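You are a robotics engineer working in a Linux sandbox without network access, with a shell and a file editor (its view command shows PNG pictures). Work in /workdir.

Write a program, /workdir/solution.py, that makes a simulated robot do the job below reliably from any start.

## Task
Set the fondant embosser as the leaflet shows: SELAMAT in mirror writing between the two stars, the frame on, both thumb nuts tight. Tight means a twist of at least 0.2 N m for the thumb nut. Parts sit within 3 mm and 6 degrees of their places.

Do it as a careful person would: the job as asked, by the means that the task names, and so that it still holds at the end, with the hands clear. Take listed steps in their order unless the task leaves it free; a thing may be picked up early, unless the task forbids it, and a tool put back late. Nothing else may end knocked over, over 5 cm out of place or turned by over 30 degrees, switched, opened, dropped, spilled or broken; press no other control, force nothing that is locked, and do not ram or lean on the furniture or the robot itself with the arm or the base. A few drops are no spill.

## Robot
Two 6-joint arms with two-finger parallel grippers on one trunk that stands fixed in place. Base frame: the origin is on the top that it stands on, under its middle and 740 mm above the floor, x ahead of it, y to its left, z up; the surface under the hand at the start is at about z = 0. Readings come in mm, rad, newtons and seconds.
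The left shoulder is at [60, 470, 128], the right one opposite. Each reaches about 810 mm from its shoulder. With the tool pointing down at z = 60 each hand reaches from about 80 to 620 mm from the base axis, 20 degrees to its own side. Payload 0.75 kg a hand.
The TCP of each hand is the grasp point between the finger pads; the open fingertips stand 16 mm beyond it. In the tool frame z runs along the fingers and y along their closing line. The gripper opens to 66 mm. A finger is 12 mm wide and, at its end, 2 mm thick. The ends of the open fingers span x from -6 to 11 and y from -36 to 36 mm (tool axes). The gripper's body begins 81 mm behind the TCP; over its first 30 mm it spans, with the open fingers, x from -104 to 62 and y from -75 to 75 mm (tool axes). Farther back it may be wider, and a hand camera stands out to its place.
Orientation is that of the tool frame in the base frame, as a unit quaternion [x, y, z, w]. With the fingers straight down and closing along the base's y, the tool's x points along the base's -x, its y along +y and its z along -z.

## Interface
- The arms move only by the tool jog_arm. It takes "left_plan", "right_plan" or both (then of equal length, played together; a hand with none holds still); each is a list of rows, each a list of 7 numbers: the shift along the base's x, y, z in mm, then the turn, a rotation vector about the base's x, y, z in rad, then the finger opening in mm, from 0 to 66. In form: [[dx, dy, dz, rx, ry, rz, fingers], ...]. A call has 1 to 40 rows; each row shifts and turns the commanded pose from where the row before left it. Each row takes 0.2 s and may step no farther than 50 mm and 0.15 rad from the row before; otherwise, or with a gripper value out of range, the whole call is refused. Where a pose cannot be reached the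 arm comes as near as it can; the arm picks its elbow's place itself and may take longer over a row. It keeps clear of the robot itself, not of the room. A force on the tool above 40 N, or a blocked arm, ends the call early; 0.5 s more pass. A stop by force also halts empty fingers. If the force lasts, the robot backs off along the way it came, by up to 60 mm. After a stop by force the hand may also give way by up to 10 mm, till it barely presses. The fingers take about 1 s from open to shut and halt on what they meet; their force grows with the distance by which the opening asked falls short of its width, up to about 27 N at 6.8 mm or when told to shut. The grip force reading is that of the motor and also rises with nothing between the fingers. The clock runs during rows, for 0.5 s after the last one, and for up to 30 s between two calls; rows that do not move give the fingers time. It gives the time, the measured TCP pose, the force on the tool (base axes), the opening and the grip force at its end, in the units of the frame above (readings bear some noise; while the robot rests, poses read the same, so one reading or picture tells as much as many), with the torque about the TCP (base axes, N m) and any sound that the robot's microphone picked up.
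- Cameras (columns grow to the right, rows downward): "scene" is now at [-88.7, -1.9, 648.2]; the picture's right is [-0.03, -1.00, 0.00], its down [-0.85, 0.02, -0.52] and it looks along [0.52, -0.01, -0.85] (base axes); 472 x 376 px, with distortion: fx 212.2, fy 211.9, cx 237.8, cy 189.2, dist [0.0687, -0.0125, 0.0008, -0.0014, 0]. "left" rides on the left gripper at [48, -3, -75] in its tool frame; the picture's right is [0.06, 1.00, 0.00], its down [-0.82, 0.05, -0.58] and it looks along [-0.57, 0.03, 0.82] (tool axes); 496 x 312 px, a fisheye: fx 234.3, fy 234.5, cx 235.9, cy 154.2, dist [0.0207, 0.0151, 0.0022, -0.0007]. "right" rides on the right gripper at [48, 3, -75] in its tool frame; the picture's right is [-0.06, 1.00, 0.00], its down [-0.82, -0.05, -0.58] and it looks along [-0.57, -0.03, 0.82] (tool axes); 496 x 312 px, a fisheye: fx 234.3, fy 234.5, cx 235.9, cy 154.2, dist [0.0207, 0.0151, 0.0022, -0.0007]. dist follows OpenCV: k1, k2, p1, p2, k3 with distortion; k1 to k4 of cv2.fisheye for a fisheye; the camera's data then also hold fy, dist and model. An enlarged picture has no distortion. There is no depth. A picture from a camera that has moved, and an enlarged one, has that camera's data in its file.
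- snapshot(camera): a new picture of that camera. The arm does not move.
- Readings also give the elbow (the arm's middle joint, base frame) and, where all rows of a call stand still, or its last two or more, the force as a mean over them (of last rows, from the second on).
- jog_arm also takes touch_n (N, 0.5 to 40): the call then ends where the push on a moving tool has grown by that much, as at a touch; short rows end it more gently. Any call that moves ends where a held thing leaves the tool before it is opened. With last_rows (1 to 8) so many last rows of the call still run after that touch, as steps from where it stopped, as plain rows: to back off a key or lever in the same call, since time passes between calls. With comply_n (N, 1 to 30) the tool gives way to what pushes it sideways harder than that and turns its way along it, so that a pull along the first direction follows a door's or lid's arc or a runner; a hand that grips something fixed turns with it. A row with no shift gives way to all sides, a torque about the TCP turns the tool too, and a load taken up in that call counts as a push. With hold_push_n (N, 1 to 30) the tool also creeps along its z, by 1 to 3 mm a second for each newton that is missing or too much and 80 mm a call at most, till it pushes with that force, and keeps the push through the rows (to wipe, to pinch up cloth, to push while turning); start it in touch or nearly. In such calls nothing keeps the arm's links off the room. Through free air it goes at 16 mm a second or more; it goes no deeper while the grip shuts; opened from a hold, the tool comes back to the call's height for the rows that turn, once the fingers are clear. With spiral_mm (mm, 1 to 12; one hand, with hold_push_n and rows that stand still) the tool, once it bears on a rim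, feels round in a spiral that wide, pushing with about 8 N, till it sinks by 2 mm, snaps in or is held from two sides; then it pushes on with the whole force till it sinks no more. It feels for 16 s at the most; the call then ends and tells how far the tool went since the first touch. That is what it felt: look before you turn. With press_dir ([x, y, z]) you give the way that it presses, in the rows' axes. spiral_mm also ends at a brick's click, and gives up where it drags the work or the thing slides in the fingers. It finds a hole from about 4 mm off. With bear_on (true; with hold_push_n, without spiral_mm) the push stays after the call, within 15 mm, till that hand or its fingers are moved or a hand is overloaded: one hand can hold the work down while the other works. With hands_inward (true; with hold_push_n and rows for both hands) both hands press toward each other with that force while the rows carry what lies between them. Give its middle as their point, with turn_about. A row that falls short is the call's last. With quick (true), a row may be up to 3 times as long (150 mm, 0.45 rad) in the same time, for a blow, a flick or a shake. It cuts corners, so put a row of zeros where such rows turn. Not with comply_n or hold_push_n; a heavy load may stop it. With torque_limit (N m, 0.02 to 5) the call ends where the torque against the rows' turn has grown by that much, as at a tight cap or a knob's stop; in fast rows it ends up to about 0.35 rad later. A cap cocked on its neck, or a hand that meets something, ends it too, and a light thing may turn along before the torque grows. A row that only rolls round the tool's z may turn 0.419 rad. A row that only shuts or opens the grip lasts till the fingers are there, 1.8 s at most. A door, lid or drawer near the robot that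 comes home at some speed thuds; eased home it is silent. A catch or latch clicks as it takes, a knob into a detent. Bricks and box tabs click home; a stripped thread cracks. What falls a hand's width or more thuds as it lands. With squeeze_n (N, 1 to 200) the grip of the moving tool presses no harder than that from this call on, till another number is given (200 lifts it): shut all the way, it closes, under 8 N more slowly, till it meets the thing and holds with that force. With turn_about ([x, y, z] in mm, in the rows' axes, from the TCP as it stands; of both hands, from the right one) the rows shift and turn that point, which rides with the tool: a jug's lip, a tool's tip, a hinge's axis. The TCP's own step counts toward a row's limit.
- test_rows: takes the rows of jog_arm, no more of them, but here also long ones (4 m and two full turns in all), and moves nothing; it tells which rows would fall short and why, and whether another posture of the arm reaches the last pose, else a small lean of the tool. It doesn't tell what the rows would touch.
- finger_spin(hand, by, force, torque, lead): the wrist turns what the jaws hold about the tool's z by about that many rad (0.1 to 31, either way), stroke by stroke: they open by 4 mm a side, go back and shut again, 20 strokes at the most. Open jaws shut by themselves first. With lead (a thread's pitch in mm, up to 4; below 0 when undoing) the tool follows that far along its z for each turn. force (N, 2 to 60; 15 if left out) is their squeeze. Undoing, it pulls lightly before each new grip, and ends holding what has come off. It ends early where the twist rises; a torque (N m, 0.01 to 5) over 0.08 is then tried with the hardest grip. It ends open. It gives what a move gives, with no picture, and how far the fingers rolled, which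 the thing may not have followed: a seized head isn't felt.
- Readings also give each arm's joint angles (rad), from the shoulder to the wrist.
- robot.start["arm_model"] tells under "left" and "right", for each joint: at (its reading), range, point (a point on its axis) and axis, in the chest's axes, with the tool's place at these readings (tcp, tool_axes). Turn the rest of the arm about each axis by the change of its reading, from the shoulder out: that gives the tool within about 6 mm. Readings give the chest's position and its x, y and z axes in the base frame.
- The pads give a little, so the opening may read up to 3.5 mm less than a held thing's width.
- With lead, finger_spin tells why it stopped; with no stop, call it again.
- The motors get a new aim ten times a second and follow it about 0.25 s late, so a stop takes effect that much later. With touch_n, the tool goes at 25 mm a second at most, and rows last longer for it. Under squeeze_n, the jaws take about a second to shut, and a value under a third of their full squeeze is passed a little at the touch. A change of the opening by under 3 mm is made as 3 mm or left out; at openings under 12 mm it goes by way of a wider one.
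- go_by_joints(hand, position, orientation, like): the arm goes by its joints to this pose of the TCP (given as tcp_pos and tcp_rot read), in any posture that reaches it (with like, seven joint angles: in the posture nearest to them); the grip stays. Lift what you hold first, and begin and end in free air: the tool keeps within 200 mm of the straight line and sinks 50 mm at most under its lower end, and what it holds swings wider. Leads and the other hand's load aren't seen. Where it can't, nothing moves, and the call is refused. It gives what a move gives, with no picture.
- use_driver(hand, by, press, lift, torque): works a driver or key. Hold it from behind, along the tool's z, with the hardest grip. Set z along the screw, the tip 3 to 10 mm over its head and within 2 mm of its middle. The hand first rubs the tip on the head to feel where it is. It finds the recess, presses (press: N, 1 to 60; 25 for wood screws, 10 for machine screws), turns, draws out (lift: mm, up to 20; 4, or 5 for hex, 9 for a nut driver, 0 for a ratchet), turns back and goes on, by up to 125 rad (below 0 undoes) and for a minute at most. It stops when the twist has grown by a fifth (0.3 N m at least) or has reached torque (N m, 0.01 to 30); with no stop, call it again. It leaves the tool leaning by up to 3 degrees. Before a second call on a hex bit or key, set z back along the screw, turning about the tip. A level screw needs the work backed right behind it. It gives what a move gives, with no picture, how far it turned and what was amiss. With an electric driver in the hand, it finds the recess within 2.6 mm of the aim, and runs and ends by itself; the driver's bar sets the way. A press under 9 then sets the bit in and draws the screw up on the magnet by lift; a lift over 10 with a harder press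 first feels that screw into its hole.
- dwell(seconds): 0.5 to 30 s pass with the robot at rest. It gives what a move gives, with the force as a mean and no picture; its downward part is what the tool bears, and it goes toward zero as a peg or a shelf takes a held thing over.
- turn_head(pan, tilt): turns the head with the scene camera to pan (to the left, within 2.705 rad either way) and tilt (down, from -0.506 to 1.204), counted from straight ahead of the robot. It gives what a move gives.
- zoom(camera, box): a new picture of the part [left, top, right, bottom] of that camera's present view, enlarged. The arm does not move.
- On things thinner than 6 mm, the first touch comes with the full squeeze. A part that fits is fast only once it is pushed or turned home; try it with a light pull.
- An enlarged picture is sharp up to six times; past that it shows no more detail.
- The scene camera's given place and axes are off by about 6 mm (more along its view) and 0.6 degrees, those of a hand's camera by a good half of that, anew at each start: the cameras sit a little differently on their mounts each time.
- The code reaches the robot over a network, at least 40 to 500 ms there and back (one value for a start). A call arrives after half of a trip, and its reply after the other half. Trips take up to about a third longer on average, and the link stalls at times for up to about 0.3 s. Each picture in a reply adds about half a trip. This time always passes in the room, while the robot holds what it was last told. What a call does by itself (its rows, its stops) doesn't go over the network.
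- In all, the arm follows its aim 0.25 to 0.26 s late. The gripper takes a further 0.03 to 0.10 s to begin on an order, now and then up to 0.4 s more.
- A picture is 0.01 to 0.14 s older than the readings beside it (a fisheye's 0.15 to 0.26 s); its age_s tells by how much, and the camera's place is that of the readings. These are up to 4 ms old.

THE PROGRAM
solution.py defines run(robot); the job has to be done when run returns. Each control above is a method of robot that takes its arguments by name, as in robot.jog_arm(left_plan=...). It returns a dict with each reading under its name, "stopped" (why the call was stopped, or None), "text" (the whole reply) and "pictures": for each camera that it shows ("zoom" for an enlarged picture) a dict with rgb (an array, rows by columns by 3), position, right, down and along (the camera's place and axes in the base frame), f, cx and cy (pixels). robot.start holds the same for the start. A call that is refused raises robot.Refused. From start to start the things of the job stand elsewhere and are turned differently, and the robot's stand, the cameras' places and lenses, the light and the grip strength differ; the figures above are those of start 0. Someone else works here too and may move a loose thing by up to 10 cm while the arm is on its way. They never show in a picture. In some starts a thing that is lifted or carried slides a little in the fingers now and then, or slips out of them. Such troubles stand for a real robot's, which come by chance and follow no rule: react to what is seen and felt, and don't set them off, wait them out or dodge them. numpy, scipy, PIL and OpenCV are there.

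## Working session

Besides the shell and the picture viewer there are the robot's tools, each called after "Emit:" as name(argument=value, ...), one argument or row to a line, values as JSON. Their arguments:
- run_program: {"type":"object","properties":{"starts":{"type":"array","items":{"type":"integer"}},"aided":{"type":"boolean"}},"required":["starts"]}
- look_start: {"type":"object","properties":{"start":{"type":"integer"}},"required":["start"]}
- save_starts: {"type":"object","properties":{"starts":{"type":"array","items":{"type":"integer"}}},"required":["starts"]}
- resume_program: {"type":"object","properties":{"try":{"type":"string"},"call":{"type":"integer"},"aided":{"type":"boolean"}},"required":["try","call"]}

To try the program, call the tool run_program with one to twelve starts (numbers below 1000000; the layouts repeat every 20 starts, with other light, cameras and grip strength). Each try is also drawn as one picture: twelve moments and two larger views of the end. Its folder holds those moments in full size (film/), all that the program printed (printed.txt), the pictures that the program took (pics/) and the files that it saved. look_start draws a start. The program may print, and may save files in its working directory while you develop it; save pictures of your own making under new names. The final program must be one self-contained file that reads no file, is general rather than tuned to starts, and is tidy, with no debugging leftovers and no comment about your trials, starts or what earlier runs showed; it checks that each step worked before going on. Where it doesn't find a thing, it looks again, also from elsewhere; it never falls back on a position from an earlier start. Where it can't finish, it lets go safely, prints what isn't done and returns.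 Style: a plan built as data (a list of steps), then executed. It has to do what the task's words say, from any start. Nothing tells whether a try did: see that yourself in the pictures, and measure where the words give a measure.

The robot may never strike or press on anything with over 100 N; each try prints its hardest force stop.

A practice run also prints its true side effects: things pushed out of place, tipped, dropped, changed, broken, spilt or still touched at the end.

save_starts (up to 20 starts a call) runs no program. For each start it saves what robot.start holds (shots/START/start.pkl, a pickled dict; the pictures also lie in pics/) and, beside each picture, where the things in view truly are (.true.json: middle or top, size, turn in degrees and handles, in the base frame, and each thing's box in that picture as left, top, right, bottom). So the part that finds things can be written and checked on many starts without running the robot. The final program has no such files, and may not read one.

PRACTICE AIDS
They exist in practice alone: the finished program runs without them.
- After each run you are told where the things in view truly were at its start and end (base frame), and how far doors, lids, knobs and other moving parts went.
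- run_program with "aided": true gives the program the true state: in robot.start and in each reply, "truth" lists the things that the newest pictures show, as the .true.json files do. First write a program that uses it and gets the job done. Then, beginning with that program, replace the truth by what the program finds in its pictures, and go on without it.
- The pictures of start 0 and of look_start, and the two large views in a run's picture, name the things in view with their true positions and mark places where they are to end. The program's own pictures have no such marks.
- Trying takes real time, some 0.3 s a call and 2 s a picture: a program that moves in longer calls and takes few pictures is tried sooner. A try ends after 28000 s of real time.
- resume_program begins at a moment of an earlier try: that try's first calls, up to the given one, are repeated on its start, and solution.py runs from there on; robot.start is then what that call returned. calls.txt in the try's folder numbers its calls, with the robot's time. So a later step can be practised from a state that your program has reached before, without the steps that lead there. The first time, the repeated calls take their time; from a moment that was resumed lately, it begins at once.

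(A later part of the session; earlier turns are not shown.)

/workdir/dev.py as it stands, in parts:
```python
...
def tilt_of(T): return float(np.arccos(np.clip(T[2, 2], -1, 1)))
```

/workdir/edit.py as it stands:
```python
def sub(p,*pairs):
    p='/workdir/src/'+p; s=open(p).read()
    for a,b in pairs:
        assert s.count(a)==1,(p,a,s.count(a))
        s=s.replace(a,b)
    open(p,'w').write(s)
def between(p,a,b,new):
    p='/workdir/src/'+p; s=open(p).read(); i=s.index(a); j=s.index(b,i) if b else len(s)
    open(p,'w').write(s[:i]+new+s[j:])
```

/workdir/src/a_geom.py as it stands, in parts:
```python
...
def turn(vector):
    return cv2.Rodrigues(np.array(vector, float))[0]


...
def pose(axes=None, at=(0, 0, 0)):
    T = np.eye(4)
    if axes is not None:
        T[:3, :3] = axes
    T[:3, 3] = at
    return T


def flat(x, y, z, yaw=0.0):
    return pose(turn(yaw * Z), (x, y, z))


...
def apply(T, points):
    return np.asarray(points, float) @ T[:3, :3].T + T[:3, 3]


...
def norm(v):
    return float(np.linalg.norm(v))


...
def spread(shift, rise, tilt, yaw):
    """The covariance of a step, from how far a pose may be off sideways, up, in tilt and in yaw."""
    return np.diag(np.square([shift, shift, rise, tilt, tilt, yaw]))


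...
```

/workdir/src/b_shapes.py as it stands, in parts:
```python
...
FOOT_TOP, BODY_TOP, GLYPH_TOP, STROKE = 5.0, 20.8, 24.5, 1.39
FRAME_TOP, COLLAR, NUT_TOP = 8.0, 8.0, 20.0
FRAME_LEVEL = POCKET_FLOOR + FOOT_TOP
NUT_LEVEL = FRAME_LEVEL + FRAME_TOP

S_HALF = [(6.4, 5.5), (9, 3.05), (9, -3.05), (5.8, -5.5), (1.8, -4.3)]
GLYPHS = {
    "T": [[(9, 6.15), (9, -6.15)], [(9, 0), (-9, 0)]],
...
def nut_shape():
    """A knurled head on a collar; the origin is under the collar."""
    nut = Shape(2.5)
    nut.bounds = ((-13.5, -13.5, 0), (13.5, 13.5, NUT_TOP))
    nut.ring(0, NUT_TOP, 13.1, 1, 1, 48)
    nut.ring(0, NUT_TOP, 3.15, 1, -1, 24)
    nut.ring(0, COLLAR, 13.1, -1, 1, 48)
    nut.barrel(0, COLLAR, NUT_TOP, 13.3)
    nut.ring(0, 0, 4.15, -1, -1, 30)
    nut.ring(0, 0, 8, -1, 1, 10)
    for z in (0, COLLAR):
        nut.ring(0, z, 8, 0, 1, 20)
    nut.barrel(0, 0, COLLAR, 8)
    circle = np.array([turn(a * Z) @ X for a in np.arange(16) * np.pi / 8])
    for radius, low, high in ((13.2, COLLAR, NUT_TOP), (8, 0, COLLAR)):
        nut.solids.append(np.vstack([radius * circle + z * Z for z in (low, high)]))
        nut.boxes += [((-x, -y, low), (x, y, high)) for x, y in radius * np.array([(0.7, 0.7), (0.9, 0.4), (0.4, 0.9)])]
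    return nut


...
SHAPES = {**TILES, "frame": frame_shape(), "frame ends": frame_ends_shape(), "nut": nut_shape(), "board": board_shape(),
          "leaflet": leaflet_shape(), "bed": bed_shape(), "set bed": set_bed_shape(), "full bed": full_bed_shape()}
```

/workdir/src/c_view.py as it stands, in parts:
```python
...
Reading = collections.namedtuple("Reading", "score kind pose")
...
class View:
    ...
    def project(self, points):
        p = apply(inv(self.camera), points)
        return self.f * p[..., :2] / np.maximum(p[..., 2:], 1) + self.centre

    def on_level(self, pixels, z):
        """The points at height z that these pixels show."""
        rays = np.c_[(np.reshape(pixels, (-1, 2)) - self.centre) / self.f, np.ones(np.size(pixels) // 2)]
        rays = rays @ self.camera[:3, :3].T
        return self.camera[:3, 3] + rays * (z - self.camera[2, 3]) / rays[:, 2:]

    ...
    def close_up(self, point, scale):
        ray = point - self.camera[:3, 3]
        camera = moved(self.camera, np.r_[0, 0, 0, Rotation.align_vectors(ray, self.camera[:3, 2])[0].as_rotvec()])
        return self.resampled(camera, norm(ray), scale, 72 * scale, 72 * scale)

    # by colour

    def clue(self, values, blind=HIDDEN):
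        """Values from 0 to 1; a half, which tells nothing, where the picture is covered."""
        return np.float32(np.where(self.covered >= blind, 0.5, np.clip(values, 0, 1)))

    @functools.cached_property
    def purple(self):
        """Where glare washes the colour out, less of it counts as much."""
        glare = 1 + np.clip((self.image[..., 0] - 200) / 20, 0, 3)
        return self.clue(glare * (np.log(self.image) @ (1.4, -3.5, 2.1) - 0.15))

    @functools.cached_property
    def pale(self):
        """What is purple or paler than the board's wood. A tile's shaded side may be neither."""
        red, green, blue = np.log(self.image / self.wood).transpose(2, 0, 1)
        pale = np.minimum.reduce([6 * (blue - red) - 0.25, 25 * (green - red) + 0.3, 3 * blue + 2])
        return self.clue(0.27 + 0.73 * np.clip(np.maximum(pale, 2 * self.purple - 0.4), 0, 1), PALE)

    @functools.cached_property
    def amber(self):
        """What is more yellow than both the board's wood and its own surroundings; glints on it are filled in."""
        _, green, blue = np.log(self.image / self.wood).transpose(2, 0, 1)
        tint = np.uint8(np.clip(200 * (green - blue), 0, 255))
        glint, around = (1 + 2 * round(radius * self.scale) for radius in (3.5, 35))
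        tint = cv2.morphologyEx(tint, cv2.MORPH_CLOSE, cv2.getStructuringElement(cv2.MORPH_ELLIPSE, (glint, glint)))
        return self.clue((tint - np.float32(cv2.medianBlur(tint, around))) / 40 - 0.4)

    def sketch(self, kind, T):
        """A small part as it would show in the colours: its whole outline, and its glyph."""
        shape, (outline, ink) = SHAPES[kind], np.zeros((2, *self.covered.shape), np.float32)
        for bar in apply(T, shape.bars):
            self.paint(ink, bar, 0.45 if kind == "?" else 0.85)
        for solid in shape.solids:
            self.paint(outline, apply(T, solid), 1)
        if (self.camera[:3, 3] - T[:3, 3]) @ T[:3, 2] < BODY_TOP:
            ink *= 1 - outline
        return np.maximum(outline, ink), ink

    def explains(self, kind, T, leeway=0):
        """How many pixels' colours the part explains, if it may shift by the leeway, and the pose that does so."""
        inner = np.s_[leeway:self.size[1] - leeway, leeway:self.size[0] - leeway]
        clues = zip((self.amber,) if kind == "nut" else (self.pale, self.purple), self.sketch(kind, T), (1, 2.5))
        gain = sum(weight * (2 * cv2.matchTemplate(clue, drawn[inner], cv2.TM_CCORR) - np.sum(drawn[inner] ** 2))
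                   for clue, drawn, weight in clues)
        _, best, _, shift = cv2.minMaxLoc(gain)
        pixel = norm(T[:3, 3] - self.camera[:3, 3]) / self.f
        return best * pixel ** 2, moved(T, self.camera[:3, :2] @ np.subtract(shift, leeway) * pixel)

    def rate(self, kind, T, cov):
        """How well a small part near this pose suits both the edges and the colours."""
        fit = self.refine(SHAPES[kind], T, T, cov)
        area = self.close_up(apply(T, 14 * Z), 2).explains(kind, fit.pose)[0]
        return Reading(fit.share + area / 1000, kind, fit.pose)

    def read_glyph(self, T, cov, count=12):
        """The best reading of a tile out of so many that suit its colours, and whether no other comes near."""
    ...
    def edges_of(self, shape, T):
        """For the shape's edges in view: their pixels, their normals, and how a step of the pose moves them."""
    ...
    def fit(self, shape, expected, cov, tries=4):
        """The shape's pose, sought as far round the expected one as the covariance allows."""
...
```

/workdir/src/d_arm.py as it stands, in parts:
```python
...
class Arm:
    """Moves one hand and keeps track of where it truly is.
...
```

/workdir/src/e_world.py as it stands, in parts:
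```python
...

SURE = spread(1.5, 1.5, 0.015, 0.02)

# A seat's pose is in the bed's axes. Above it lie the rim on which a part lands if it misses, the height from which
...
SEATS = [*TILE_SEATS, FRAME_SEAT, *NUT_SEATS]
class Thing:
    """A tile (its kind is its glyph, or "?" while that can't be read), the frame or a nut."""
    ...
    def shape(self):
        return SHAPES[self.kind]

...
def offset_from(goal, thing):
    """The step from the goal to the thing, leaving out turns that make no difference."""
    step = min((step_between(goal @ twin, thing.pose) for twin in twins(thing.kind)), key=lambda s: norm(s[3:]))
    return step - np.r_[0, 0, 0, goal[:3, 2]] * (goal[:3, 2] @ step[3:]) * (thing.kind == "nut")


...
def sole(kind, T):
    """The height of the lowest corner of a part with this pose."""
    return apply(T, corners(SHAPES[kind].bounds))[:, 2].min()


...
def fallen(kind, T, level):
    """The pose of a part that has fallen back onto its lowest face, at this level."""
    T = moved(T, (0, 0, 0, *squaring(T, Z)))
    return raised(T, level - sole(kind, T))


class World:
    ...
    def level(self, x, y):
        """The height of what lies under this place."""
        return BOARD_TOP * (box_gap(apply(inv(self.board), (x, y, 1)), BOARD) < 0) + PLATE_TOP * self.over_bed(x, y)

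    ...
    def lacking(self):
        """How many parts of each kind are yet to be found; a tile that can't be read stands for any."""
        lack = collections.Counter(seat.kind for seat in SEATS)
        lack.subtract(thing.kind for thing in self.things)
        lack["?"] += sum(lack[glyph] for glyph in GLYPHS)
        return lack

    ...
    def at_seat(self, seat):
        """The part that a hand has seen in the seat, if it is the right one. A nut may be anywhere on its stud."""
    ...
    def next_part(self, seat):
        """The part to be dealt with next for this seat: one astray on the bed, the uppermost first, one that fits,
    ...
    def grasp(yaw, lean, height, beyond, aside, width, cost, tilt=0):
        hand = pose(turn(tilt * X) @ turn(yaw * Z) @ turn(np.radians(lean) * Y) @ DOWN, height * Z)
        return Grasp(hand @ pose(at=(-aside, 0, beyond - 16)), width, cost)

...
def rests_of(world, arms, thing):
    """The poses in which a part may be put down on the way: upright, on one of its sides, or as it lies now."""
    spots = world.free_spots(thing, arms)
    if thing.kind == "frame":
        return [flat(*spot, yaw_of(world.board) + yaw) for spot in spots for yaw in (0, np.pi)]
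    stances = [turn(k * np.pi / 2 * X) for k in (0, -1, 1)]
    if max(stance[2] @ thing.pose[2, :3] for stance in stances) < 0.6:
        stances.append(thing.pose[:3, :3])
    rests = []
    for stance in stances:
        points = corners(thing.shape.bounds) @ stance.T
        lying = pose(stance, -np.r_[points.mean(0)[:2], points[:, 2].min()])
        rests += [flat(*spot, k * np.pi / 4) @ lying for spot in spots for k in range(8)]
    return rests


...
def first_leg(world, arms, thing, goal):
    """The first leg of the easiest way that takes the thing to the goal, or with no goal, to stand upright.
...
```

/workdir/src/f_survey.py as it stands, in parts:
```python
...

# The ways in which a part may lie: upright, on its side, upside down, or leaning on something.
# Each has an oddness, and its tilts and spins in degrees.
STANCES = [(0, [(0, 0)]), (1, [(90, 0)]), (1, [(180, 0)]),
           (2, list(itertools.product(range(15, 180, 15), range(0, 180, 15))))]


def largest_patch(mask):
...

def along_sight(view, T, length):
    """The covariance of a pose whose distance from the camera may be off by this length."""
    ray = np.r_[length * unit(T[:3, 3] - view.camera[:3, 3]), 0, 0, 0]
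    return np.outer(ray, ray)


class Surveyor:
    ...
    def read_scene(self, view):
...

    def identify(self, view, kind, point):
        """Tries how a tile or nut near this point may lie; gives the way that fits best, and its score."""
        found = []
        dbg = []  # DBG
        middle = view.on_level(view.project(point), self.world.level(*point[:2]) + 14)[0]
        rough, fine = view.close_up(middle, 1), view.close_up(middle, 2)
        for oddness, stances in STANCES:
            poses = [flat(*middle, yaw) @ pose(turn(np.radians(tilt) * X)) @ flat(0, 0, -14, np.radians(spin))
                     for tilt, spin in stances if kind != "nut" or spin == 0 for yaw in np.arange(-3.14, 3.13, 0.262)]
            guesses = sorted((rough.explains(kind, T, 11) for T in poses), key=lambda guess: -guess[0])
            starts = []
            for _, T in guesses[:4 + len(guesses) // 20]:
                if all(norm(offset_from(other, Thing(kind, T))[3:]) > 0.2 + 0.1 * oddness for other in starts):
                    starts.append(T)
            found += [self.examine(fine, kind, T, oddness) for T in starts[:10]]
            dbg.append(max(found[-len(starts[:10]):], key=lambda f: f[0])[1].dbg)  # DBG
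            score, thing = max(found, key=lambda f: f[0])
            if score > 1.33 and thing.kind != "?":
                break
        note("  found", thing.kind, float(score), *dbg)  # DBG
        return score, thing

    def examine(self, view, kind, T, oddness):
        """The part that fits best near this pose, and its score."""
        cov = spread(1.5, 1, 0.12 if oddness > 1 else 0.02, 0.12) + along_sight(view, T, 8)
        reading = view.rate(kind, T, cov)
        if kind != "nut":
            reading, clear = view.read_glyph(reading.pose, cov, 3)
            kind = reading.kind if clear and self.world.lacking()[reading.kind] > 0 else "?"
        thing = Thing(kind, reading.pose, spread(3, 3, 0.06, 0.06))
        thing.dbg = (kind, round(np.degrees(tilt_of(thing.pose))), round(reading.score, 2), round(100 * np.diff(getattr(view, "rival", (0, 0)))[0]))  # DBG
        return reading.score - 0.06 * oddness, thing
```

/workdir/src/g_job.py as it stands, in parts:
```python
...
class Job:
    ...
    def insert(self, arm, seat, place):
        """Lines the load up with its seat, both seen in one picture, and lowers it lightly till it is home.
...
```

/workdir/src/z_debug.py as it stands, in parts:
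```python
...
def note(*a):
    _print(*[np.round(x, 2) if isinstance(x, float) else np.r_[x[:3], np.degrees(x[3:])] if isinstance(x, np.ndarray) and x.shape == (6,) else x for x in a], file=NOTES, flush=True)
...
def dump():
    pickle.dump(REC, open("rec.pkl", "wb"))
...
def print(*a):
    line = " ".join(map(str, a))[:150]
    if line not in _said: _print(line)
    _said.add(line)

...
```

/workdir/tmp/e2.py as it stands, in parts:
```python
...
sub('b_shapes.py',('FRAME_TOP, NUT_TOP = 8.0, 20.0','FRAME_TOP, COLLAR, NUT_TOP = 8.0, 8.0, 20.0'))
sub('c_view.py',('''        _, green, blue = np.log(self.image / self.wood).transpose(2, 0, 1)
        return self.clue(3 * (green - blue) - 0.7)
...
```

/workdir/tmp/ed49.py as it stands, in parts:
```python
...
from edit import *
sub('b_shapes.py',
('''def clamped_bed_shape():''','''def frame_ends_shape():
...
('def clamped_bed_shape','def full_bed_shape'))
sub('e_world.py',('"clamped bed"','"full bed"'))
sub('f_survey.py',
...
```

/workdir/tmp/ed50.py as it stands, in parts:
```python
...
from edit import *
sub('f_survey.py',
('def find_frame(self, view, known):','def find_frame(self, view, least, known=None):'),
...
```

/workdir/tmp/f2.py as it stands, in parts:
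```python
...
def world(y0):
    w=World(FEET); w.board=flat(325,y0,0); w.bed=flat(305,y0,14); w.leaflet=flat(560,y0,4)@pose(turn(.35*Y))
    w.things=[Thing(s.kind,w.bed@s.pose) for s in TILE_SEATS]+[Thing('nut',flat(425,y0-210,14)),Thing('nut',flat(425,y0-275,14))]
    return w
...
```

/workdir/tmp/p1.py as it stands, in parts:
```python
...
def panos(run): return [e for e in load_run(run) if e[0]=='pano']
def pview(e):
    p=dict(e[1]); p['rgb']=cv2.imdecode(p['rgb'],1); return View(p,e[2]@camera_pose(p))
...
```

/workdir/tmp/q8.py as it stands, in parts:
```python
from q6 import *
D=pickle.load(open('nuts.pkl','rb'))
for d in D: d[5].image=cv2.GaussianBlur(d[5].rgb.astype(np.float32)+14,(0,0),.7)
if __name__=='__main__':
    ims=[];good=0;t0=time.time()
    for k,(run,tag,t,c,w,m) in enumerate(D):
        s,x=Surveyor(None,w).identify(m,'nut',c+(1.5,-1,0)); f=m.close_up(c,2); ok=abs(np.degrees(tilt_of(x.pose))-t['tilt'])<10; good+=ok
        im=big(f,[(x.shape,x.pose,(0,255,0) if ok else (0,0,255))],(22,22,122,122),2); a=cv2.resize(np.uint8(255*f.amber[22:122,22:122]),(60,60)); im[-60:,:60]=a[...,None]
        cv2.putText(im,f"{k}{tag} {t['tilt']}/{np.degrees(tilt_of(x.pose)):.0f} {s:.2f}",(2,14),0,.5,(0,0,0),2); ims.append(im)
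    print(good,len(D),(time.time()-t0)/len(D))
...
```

View /workdir/tmp/a.png

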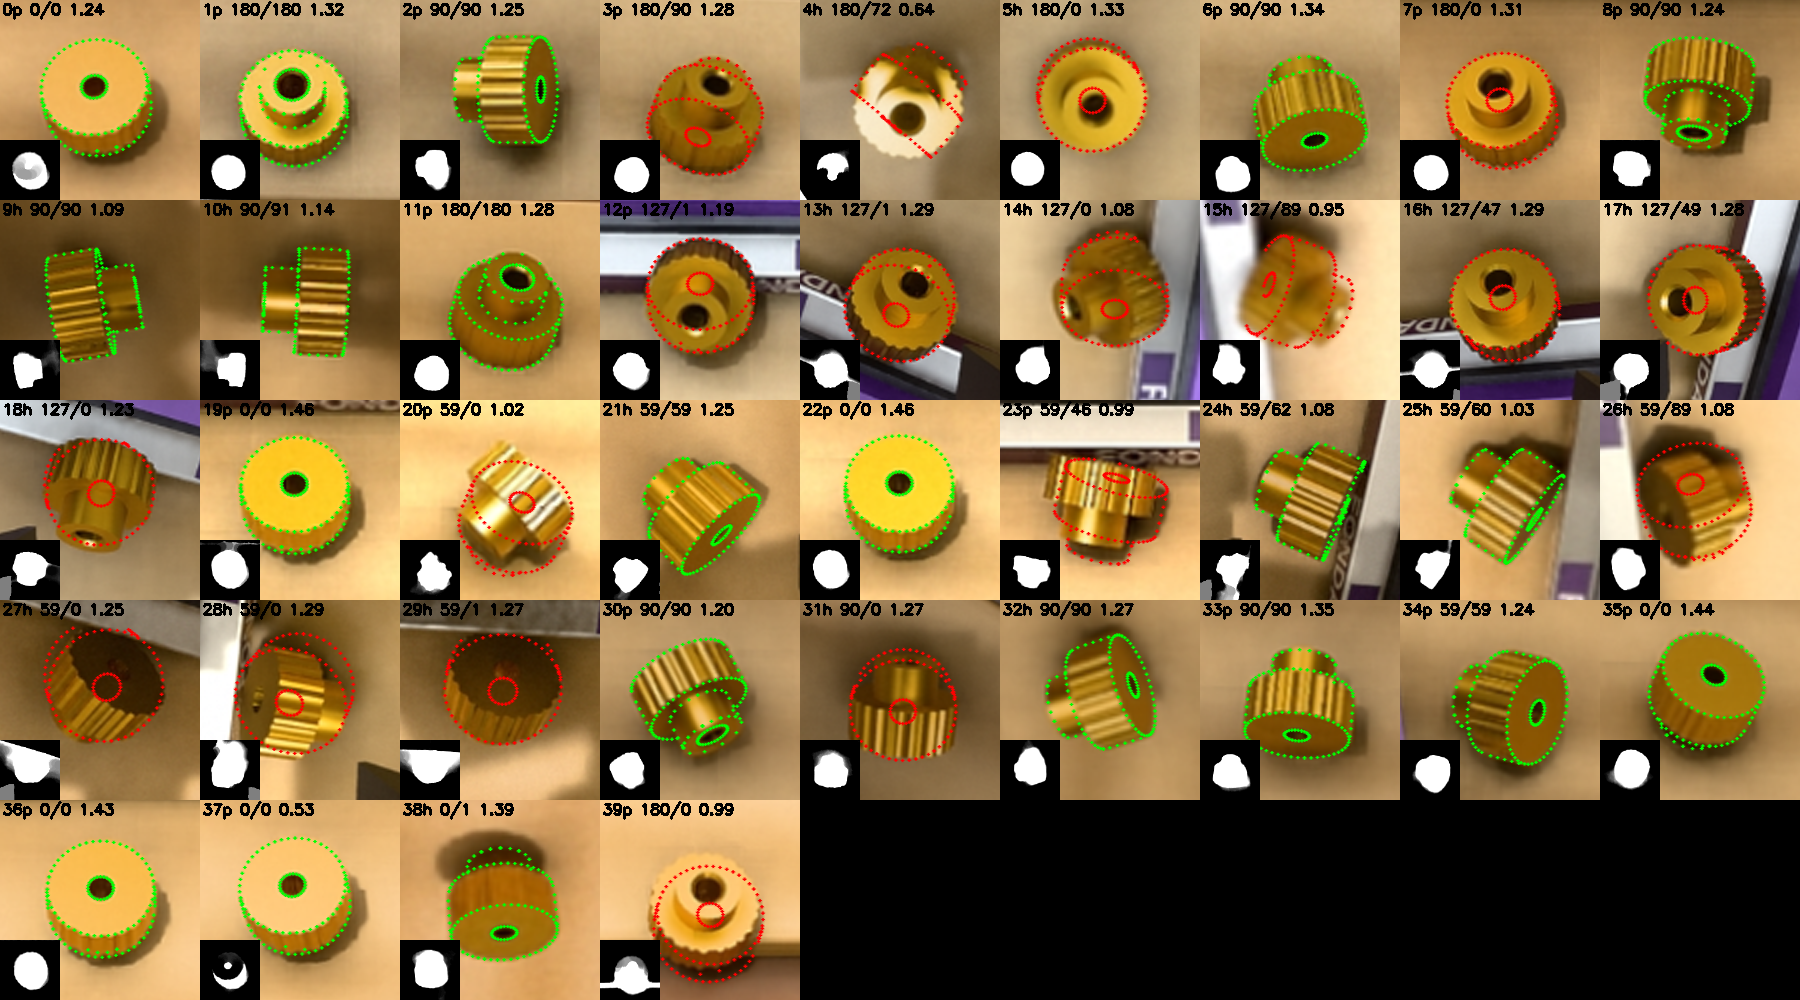

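```bash
cd /workdir; cat > tmp/ed51.py <<'EOF'
import sys; sys.path.insert(0,'/workdir')
from edit import *
sub('c_view.py',
('''    def sketch(self, kind, T):
        """A small part as it would show in the colours: its whole outline, and its glyph."""
        shape, (outline, ink) = SHAPES[kind], np.zeros((2, *self.covered.shape), np.float32)
        for bar in apply(T, shape.bars):
''','''    @functools.cached_property
    def dark(self):
        """Spots that are darker than their surroundings, and about as wide as a nut's bore."""
        light = cv2.morphologyEx(np.log(self.image[..., 0]), cv2.MORPH_CLOSE, self.disc(0.6))
        return self.clue(1.5 * cv2.morphologyEx(light, cv2.MORPH_BLACKHAT, self.disc(4)))

    def disc(self, radius):
        return cv2.getStructuringElement(cv2.MORPH_ELLIPSE, (1 + 2 * round(radius * self.scale),) * 2)

    def sketch(self, kind, T):
        """A small part as it would show in the colours: its whole outline, and its glyph or the mouth of its bore."""
        shape, (outline, ink) = SHAPES[kind], np.zeros((2, *self.covered.shape), np.float32)
        height = (self.camera[:3, 3] - T[:3, 3]) @ T[:3, 2]
        for bar in apply(T, [BORE + np.clip(height, 0, NUT_TOP) * Z] if kind == "nut" else shape.bars):
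'''),
('''        if (self.camera[:3, 3] - T[:3, 3]) @ T[:3, 2] < BODY_TOP:''','''        if height < BODY_TOP and kind != "nut":'''),
('''        glint, around = (1 + 2 * round(radius * self.scale) for radius in (3.5, 35))
        tint = cv2.morphologyEx(tint, cv2.MORPH_CLOSE, cv2.getStructuringElement(cv2.MORPH_ELLIPSE, (glint, glint)))
        return self.clue((tint - np.float32(cv2.medianBlur(tint, around))) / 40 - 0.4)
''','''        tint = cv2.morphologyEx(tint, cv2.MORPH_CLOSE, self.disc(3.5))
        return self.clue((tint - np.float32(cv2.medianBlur(tint, len(self.disc(35))))) / 40 - 0.4)
'''),
('''        clues = zip((self.amber,) if kind == "nut" else (self.pale, self.purple), self.sketch(kind, T), (1, 2.5))
''','''        clues = [(self.amber, 1), (self.dark, 9)] if kind == "nut" else [(self.pale, 1), (self.purple, 2.5)]
'''),
('for clue, drawn, weight in clues)','for (clue, weight), drawn in zip(clues, self.sketch(kind, T)))'))
sub('b_shapes.py',('''    circle = np.array([turn(a * Z) @ X for a in np.arange(16) * np.pi / 8])
''',''),('radius * circle','radius * CIRCLE'),
('''NUT_LEVEL = FRAME_LEVEL + FRAME_TOP
''','''NUT_LEVEL = FRAME_LEVEL + FRAME_TOP
CIRCLE = np.array([turn(k * np.pi / 8 * Z) @ X for k in range(16)])
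BORE = 3 * CIRCLE
'''))
sub('f_survey.py',('if score > 1.33 and thing.kind != "?":','if score > (1.5 if kind == "nut" else 1.33) and thing.kind != "?":'))
EOF
python3 tmp/ed51.py; cd tmp; python3 q8.py
```

```text
29 40 0.31143911480903624
```

View /workdir/tmp/a.png

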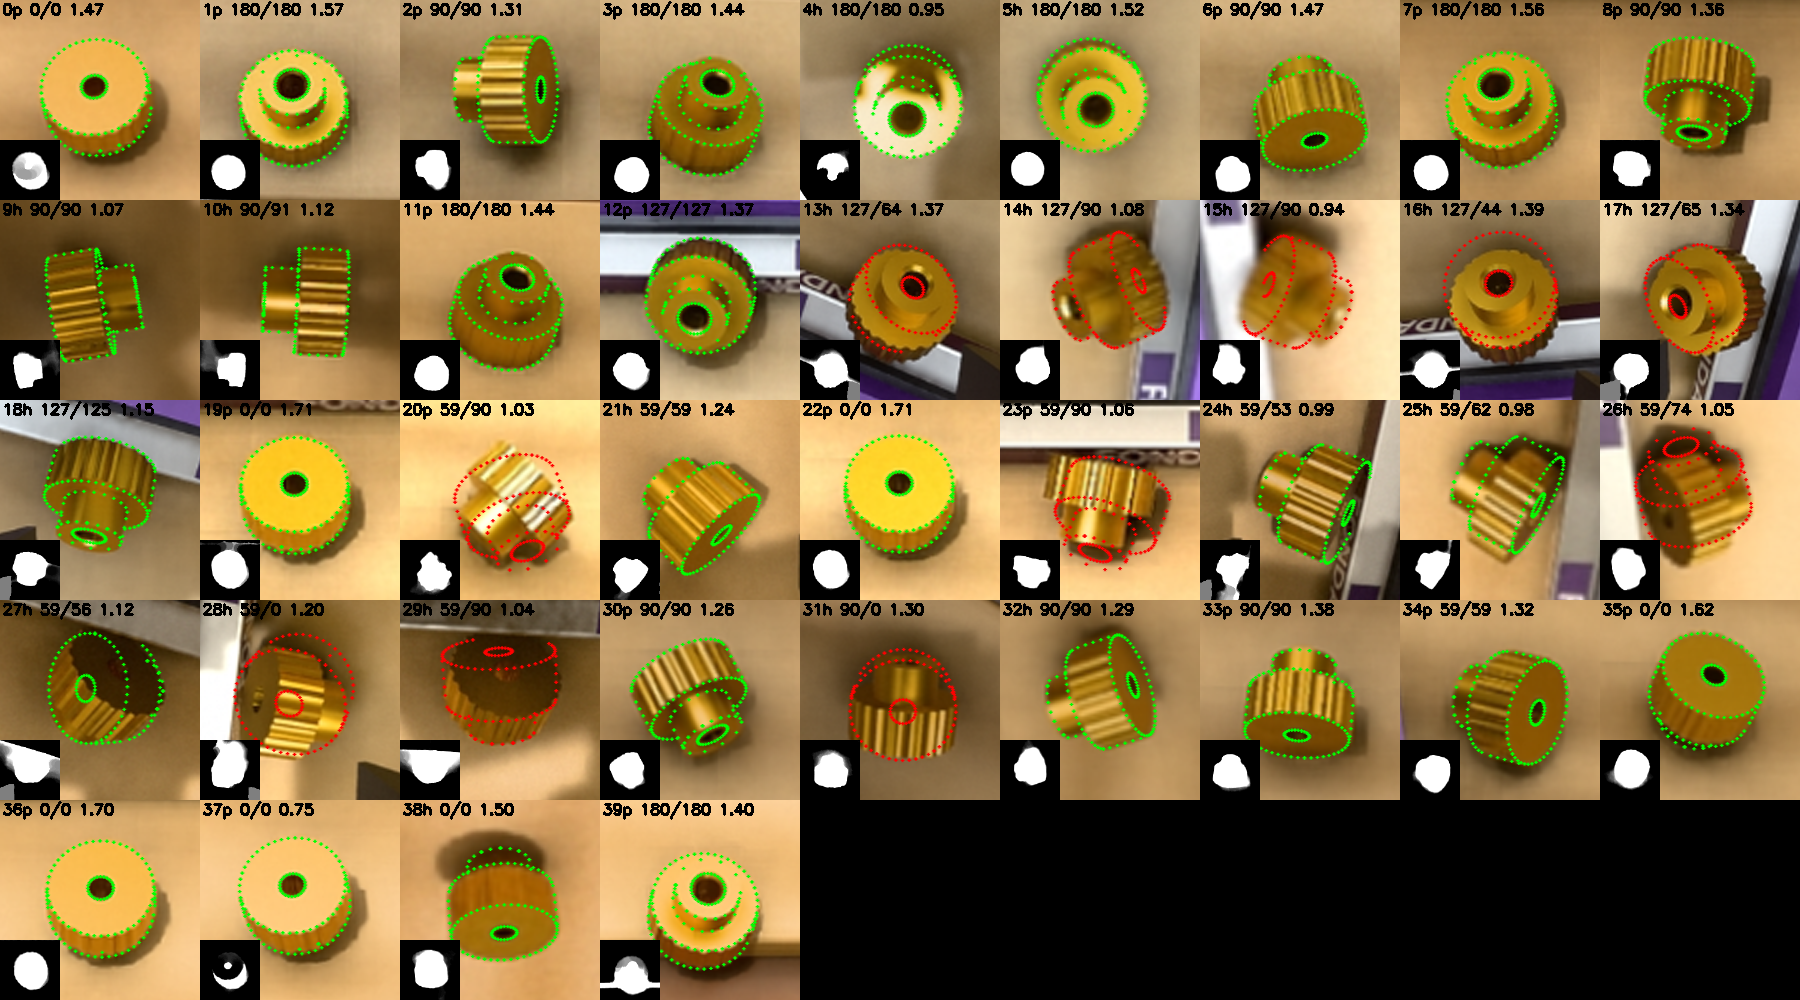

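```bash
cd /workdir/tmp; cat > q9.py <<'EOF'
from q8 import *
res=[]
scale=int(sys.argv[1])
for k,(run,tag,t,c,w,m) in enumerate(D):
    middle=m.on_level(m.project(c+(1.5,-1,0)),w.level(*c[:2])+14)[0]; rough,fine=m.close_up(middle,1),m.close_up(middle,scale); rows=[]
    for odd,st in STANCES:
        for tilt,spin in st:
            if spin: continue
            for yaw in np.arange(-3.14,3.13,.262) if tilt%180 else [0]:
                T=flat(*middle,yaw)@pose(turn(np.radians(tilt)*X))@flat(0,0,-14); g,T=rough.explains('nut',T,11)
                cov=spread(1.5,1,.12 if odd>1 else .02,.12)+along_sight(fine,T,8 if tag=='p' else 4)
                f=fine.fit(SHAPES['nut'],T,cov,1); cu=fine.close_up(apply(T,14*Z),2); o,i=cu.sketch('nut',f.pose)
                rows.append((odd,g,f.share,np.sum((2*cu.amber-1)*o)/4,np.sum((2*cu.dark-1)*i)/4,np.degrees(tilt_of(f.pose)),f.pose,len(fine.edges_of(SHAPES['nut'],f.pose)[0])))
    res.append(rows)
pickle.dump(res,open(f'nutres{scale}.pkl','wb'))
EOF
(timeout 560 python3 q9.py 2 & timeout 560 python3 q9.py 4; wait); cat > q10.py <<'EOF'
from q8 import *
for scale in (2,4):
  res=pickle.load(open(f'nutres{scale}.pkl','rb'))
  for wa,wd,wo in ((1,9,.06),(1,9,.02),(.5,5,.02),(.5,3,0),(.2,3,0),(0,3,0),(0,0,0),(1,3,0)):
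    bad=[]
    for k,(d,rows) in enumerate(zip(D,res)):
        b=max(rows,key=lambda r:r[2]+(wa*r[3]+wd*r[4])/1000-wo*r[0])
        if abs(b[5]-d[2]['tilt'])>6: bad.append(k)
    print(scale,wa,wd,wo,bad)
EOF
python3 q10.py
```

```text
2 1 9 0.06 [9, 20, 25, 28, 31]
2 1 9 0.02 [9, 28]
2 0.5 5 0.02 [9, 25, 28]
2 0.5 3 0 [9, 24, 25, 28]
2 0.2 3 0 [9, 24, 25, 28]
2 0 3 0 [9, 24, 25, 28]
2 0 0 0 [9, 24, 25, 28]
2 1 3 0 [9, 28, 31]
4 1 9 0.06 [15, 20, 23, 29, 31]
4 1 9 0.02 [15, 20, 29]
4 0.5 5 0.02 [15, 20]
4 0.5 3 0 [15, 20]
4 0.2 3 0 [15, 20]
4 0 3 0 [15, 20, 24]
4 0 0 0 [15, 20, 24]
4 1 3 0 [15, 20, 31]
```

```bash
cd /workdir; cat > tmp/ed52.py <<'EOF'
import sys; sys.path.insert(0,'/workdir')
from edit import *
between('f_survey.py','    def identify(self',None,'''    def identify(self, view, kind, point):
        """The tile or nut near this point, lying in the way that fits best, and its score."""
        middle = view.on_level(view.project(point), self.world.level(*point[:2]) + 14)[0]
        return self.identify_nut(view, middle) if kind == "nut" else self.identify_tile(view, middle)

    def identify_nut(self, view, middle):
        """A nut's outline tells little of how it lies, so unless it plainly stands upright, every way is tried."""
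        rough, near, fine = (view.close_up(middle, scale) for scale in (1, 2, 4))
        found = []
        for tilt in range(0, 181, 15):
            for yaw in YAWS if tilt % 180 else [0]:
                T = rough.explains("nut", lying(middle, yaw, tilt, 0), 11)[1]
                cov = spread(1.5, 1, 0.12 if tilt % 180 else 0.02, 0.12) + along_sight(view, T, 6)
                fit = fine.fit(SHAPES["nut"], T, cov, 1)
                area = near.explains("nut", fit.pose)[0]
                found.append(Reading(1.4 * fit.share + area / 1500 - 0.05 * bool(tilt % 180), "nut", fit.pose))
            best = max(found, key=lambda reading: reading.score)
            if best.score > 1.55:
                break
        thing = Thing("nut", best.pose, FROM_AFAR)
        thing.dbg = ("nut", round(np.degrees(tilt_of(thing.pose))), round(best.score, 2), len(found))  # DBG
        note("  found nut", thing.dbg)  # DBG
        return best.score, thing

    def identify_tile(self, view, middle):
        rough, fine, found = view.close_up(middle, 1), view.close_up(middle, 2), []
        dbg = []  # DBG
        for oddness, stances in STANCES:
            poses = [lying(middle, yaw, tilt, spin) for tilt, spin in stances for yaw in YAWS]
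            guesses = sorted((rough.explains("?", T, 11) for T in poses), key=lambda guess: -guess[0])
            starts = []
            for _, T in guesses[:4 + len(guesses) // 20]:
                if all(norm(offset_from(other, Thing("?", T))[3:]) > 0.2 + 0.1 * oddness for other in starts):
                    starts.append(T)
            found += [self.examine(fine, T, oddness) for T in starts[:10]]
            dbg.append(max(found[-len(starts[:10]):], key=lambda f: f[0])[1].dbg)  # DBG
            score, thing = max(found, key=lambda f: f[0])
            if score > 1.33 and thing.kind != "?":
                break
        note("  found", thing.kind, float(score), *dbg)  # DBG
        return score, thing

    def examine(self, view, T, oddness):
        """The tile that fits best near this pose, and its score."""
        cov = spread(1.5, 1, 0.12 if oddness > 1 else 0.02, 0.12) + along_sight(view, T, 8)
        reading, clear = view.read_glyph(view.rate("?", T, cov).pose, cov, 3)
        kind = reading.kind if clear and self.world.lacking()[reading.kind] > 0 else "?"
        thing = Thing(kind, reading.pose, FROM_AFAR)
        thing.dbg = (kind, round(np.degrees(tilt_of(thing.pose))), round(reading.score, 2), round(100 * np.diff(getattr(view, "rival", (0, 0)))[0]))  # DBG
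        return reading.score - 0.06 * oddness, thing
''')
sub('f_survey.py',
('# The ways in which a part may lie:','# The ways in which a tile may lie:'),
('''range(0, 180, 15))))]
''','''range(0, 180, 15))))]
YAWS = np.arange(-3.14, 3.13, 0.262)
'''),
('''def along_sight(''','''def lying(middle, yaw, tilt, spin):
    """The pose of a small part with its middle at this point; its tilt and its spin are in degrees."""
    return flat(*middle, yaw) @ pose(turn(np.radians(tilt) * X)) @ flat(0, 0, -14, np.radians(spin))


def along_sight('''))
sub('e_world.py',('''SURE = spread(1.5, 1.5, 0.015, 0.02)
''','''SURE, FROM_AFAR = spread(1.5, 1.5, 0.015, 0.02), spread(3, 3, 0.06, 0.06)
'''),('''        lying = pose(stance''','''        laid = pose(stance'''),('@ lying for spot','@ laid for spot'))
sub('c_view.py',('How well a small part near this pose suits','How well a tile near this pose suits'))
EOF
python3 tmp/ed52.py; cd tmp; python3 q8.py
```

```text
37 40 3.6717387318611143
```

View /workdir/tmp/a.png

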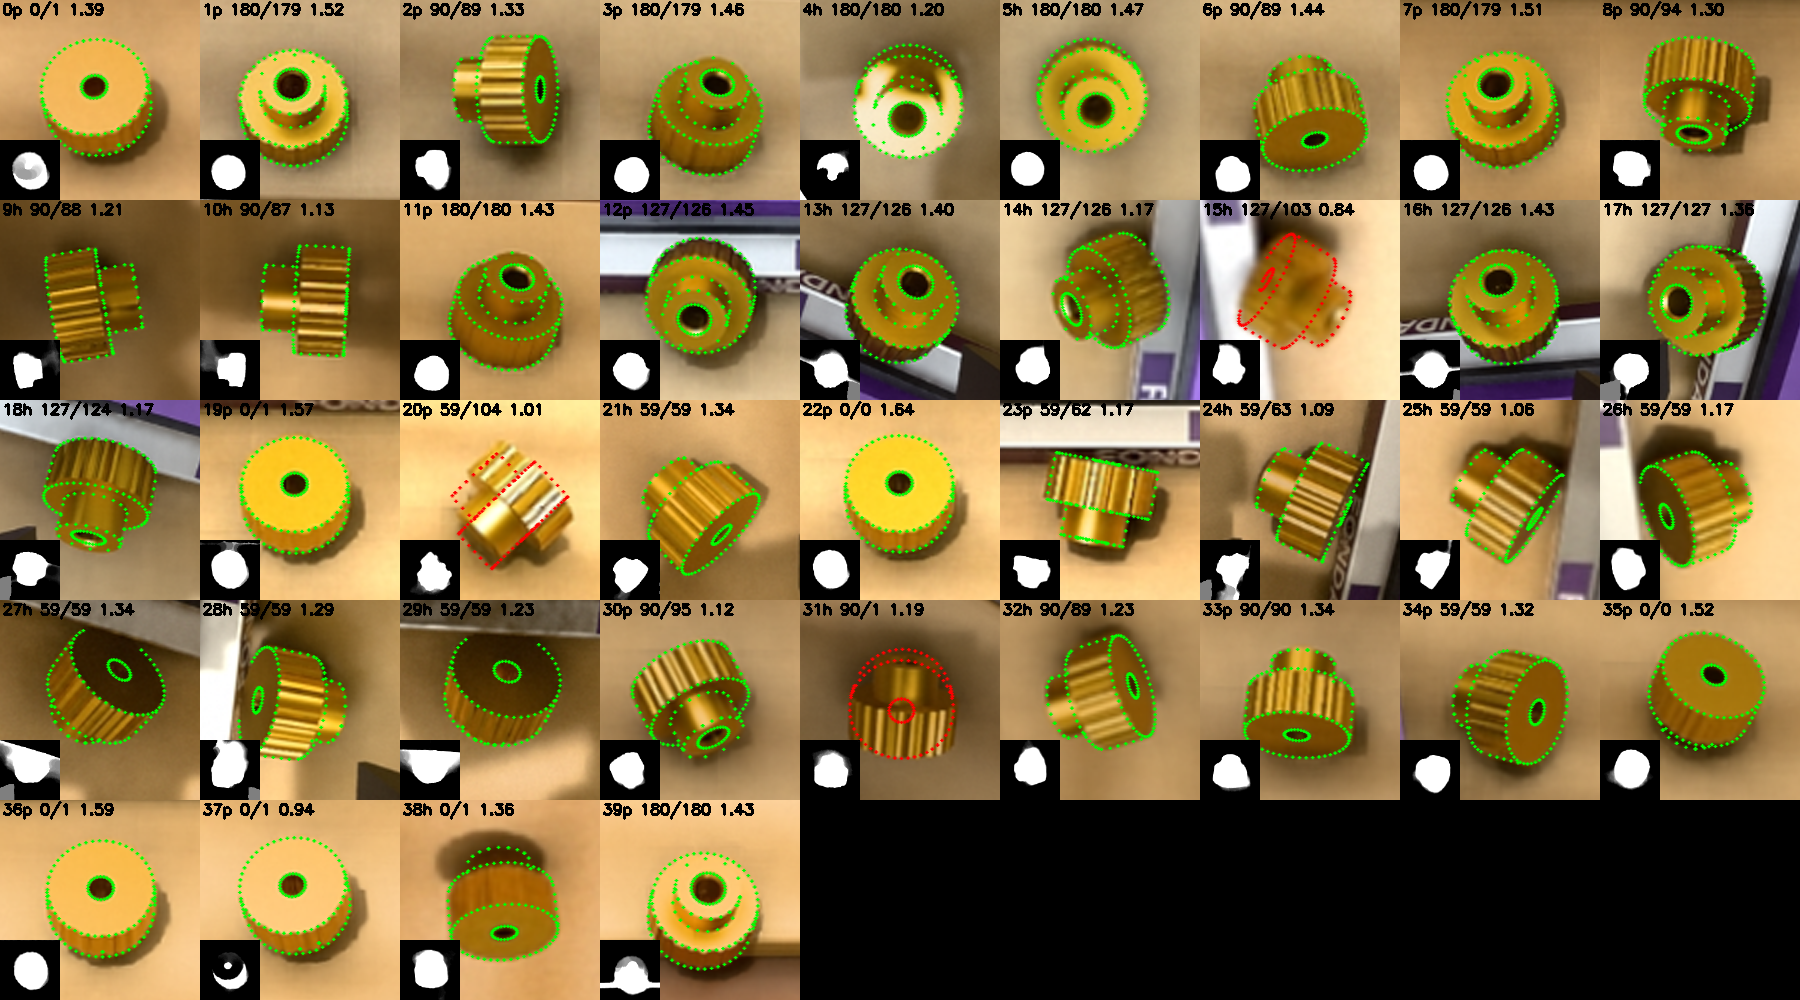

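```bash
cd /workdir; python3 -c "
from edit import *
sub('f_survey.py',('best.score > 1.55','best.score > 1.42'))"; for s in 201 202 205 207 209; do echo == $s; awk '/TESTDROP the left/{f=1} f' runs/047_start$s/notes.txt | awk '/STEP tighten/{g=1} /STEP seat/{g=0} !g' | grep "^leg\|see nut\|TROUBLE\|TESTDROP" | awk '{if($1=="leg"){for(i=1;i<=NF;i++)if($i=="tilt")t=$(i+1); printf "\n leg %s %s tilt %s lean %s:",$3,$4,t,$(NF-1)} else if($1=="see")printf " %s",$4; else printf " %s",$1}'; echo; done; cd tmp; cat > q11.py <<'EOF'
from q6 import *
class R: start=pickle.load(open('/workdir/shots/0/start.pkl','rb'))
arms=[Arm(R,s) for s in ('left','right')]
for run in sys.argv[1:]:
    e=panos(run)[-1]; v=pview(e); w=World(FEET); w.board,w.bed=e[3],e[4]; w.things=[Thing(k,T,SURE if s else 2*SURE) for k,T,s in e[5]]; S=Surveyor(None,w); S.read_scene(v)
    seat=next(s for s in SEATS if not w.at_seat(s)); t=w.next_part(seat); goal=w.bed@seat.pose
    while True:
        leg=first_leg(w,arms,t,goal if t.kind==seat.kind else None)
        print(run,t.kind,t.pose[:3,3],round(np.degrees(tilt_of(t.pose))),leg and (leg.arm.side,leg.last,leg.grasp.width,round(np.degrees(np.arccos(-leg.grasp.pose[2,2])))))
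        if leg is None or leg.last: break
        t.pose=fallen(t.kind,leg.end,sole(t.kind,leg.end))
EOF
python3 q11.py 047_start204 047_start206 047_start200 047_start203 047_start208 047_start210 047_start211
```

```text
== 201
 TESTDROP 0.36 TROUBLE
 leg left True tilt 0.5 lean 0.0: 0.69
 leg left False tilt 178.99 lean 135.0: 0.66 0.65 0.57 TROUBLE
 leg left False tilt 90.07 lean 40.0: 0.64 0.7 0.78 0.59
 leg left True tilt 0.05 lean 0.0: 0.66 0.7 0.78 0.78 0.79 0.78
 leg right True tilt 0.1 lean 0.0: 0.66 0.7 TESTDROP 0.26 TROUBLE
 leg right False tilt 89.69 lean 90.0: 0.38 TROUBLE
 leg right False tilt 89.57 lean 90.0: 0.42
 leg right True tilt 0.28 lean 0.0: 0.64
 leg right False tilt 179.43 lean 135.0: 0.66 0.6 0.58 0.51 TROUBLE
 leg right False tilt 89.77 lean 50.0: 0.68 0.69 0.74 0.72
 leg right True tilt 0.26 lean 0.0: 0.71 0.73 0.79 0.79 0.73 TROUBLE
== 202
 TESTDROP 0.33 TROUBLE
 leg left True tilt 0.08 lean 0.0: 0.68
 leg left False tilt 179.51 lean 135.0: 0.65 0.65 0.55 TROUBLE
 leg left True tilt 0.32 lean 0.0: 0.45
 leg left True tilt 0.21 lean 0.0: 0.46
 leg left False tilt 90.63 lean 50.0: 0.68 0.68 0.76 0.69
 leg left True tilt 0.22 lean 0.0: 0.66 0.69 0.74 0.77 0.77 0.77
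 leg right True tilt 0.12 lean 0.0: 0.68 0.71 TESTDROP 0.35 TROUBLE
 leg right False tilt 179.9 lean 135.0: 0.65 0.65 0.59 0.59
 leg right False tilt 90.0 lean 50.0: 0.68 0.69 0.75 0.68
 leg right True tilt 0.09 lean 0.0: 0.72 0.74 0.8 0.76 0.78 0.75
== 205
 TESTDROP 0.29 TROUBLE
 leg left True tilt 0.04 lean 0.0: 0.7 0.71 0.75 0.76 0.77 0.75 0.77
 leg right True tilt 0.23 lean 0.0: 0.66 0.7 TESTDROP 0.34 TROUBLE
 leg right True tilt 0.16 lean 0.0: 0.49
 leg right False tilt 59.42 lean 25.0: 0.64 0.69 0.69 0.58 TROUBLE
 leg right True tilt 0.32 lean 0.0: 0.7 0.69 0.76 0.75 0.72 0.72
== 207
 TESTDROP 0.34 TROUBLE
 leg left False tilt 90.08 lean 90.0: 0.58
 leg left True tilt 0.1 lean 0.0: 0.46
 leg left False tilt 90.07 lean 90.0: 0.58 0.58 0.58 0.56 TROUBLE
 leg left False tilt 90.1 lean 40.0: 0.64 0.68 0.78 0.6
 leg left True tilt 0.19 lean 0.0: 0.66 0.72 0.75 0.78 0.77 0.78 0.78
 leg right True tilt 0.15 lean 0.0: 0.72 0.72 TESTDROP 0.28 TROUBLE
 leg right False tilt 59.24 lean 40.0: 0.63 0.64 0.77 0.56 TROUBLE
 leg right True tilt 0.2 lean 0.0: 0.67 0.68 0.75 0.77 0.77 0.76 0.76 0.8 TROUBLE TROUBLE TROUBLE TROUBLE TROUBLE
== 209
 TESTDROP 0.37 TROUBLE
 leg left True tilt 0.15 lean 0.0: 0.24 TROUBLE
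 leg right False tilt 0.07 lean 0.0: 0.67 0.68 0.77 0.66
 leg left True tilt 0.18 lean 0.0: 0.67 0.72 0.74 0.76 0.75 0.76
 leg left False tilt 0.46 lean 0.0: 0.71 0.73 0.75 0.68
 leg right True tilt 0.01 lean 0.0: 0.73 0.73 TESTDROP 0.49 TROUBLE
 leg right True tilt 0.26 lean 0.0: 0.69
 leg right False tilt 179.29 lean 135.0: 0.63 0.65 0.73 0.66
 leg left False tilt 89.96 lean 90.0: 0.67 0.68 0.71 0.71
 leg left False tilt 89.84 lean 50.0: 0.69 0.69 0.76 0.69
 leg right True tilt 0.18 lean 0.0: 0.69 0.73 0.77 0.74 0.76
047_start204 nut [243.8   29.74  36.34] 126 ('left', False, 27, 115)
047_start204 nut [400.  290.   27.5] 90 ('left', False, 27, 40)
047_start204 nut [400. 300.  14.] 0 ('left', True, 27, 0)
047_start206 nut [241.1   21.79  21.83] 62 ('left', False, 27, 40)
047_start206 nut [220.   0.  14.] 0 ('left', True, 27, 0)
047_start200 frame [372.67 -24.6   22.24] 14 ('right', False, 12, 15)
047_start200 frame [423.64 -25.01  24.  ] 0 ('right', True, 52, 0)
047_start203 frame [329.47 -25.15  43.45] 38 ('right', True, 52, 6)
047_start208 frame [357.1  -26.93  23.13] 15 ('right', True, 52, 0)
047_start210 frame [350.84 -35.62  24.81] 20 ('right', True, 52, 0)
047_start211 frame [370.55 -37.09  20.63] 12 ('right', False, 12, 15)
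047_start211 frame [418.15 -38.39  24.  ] 0 ('right', True, 52, 0)
```

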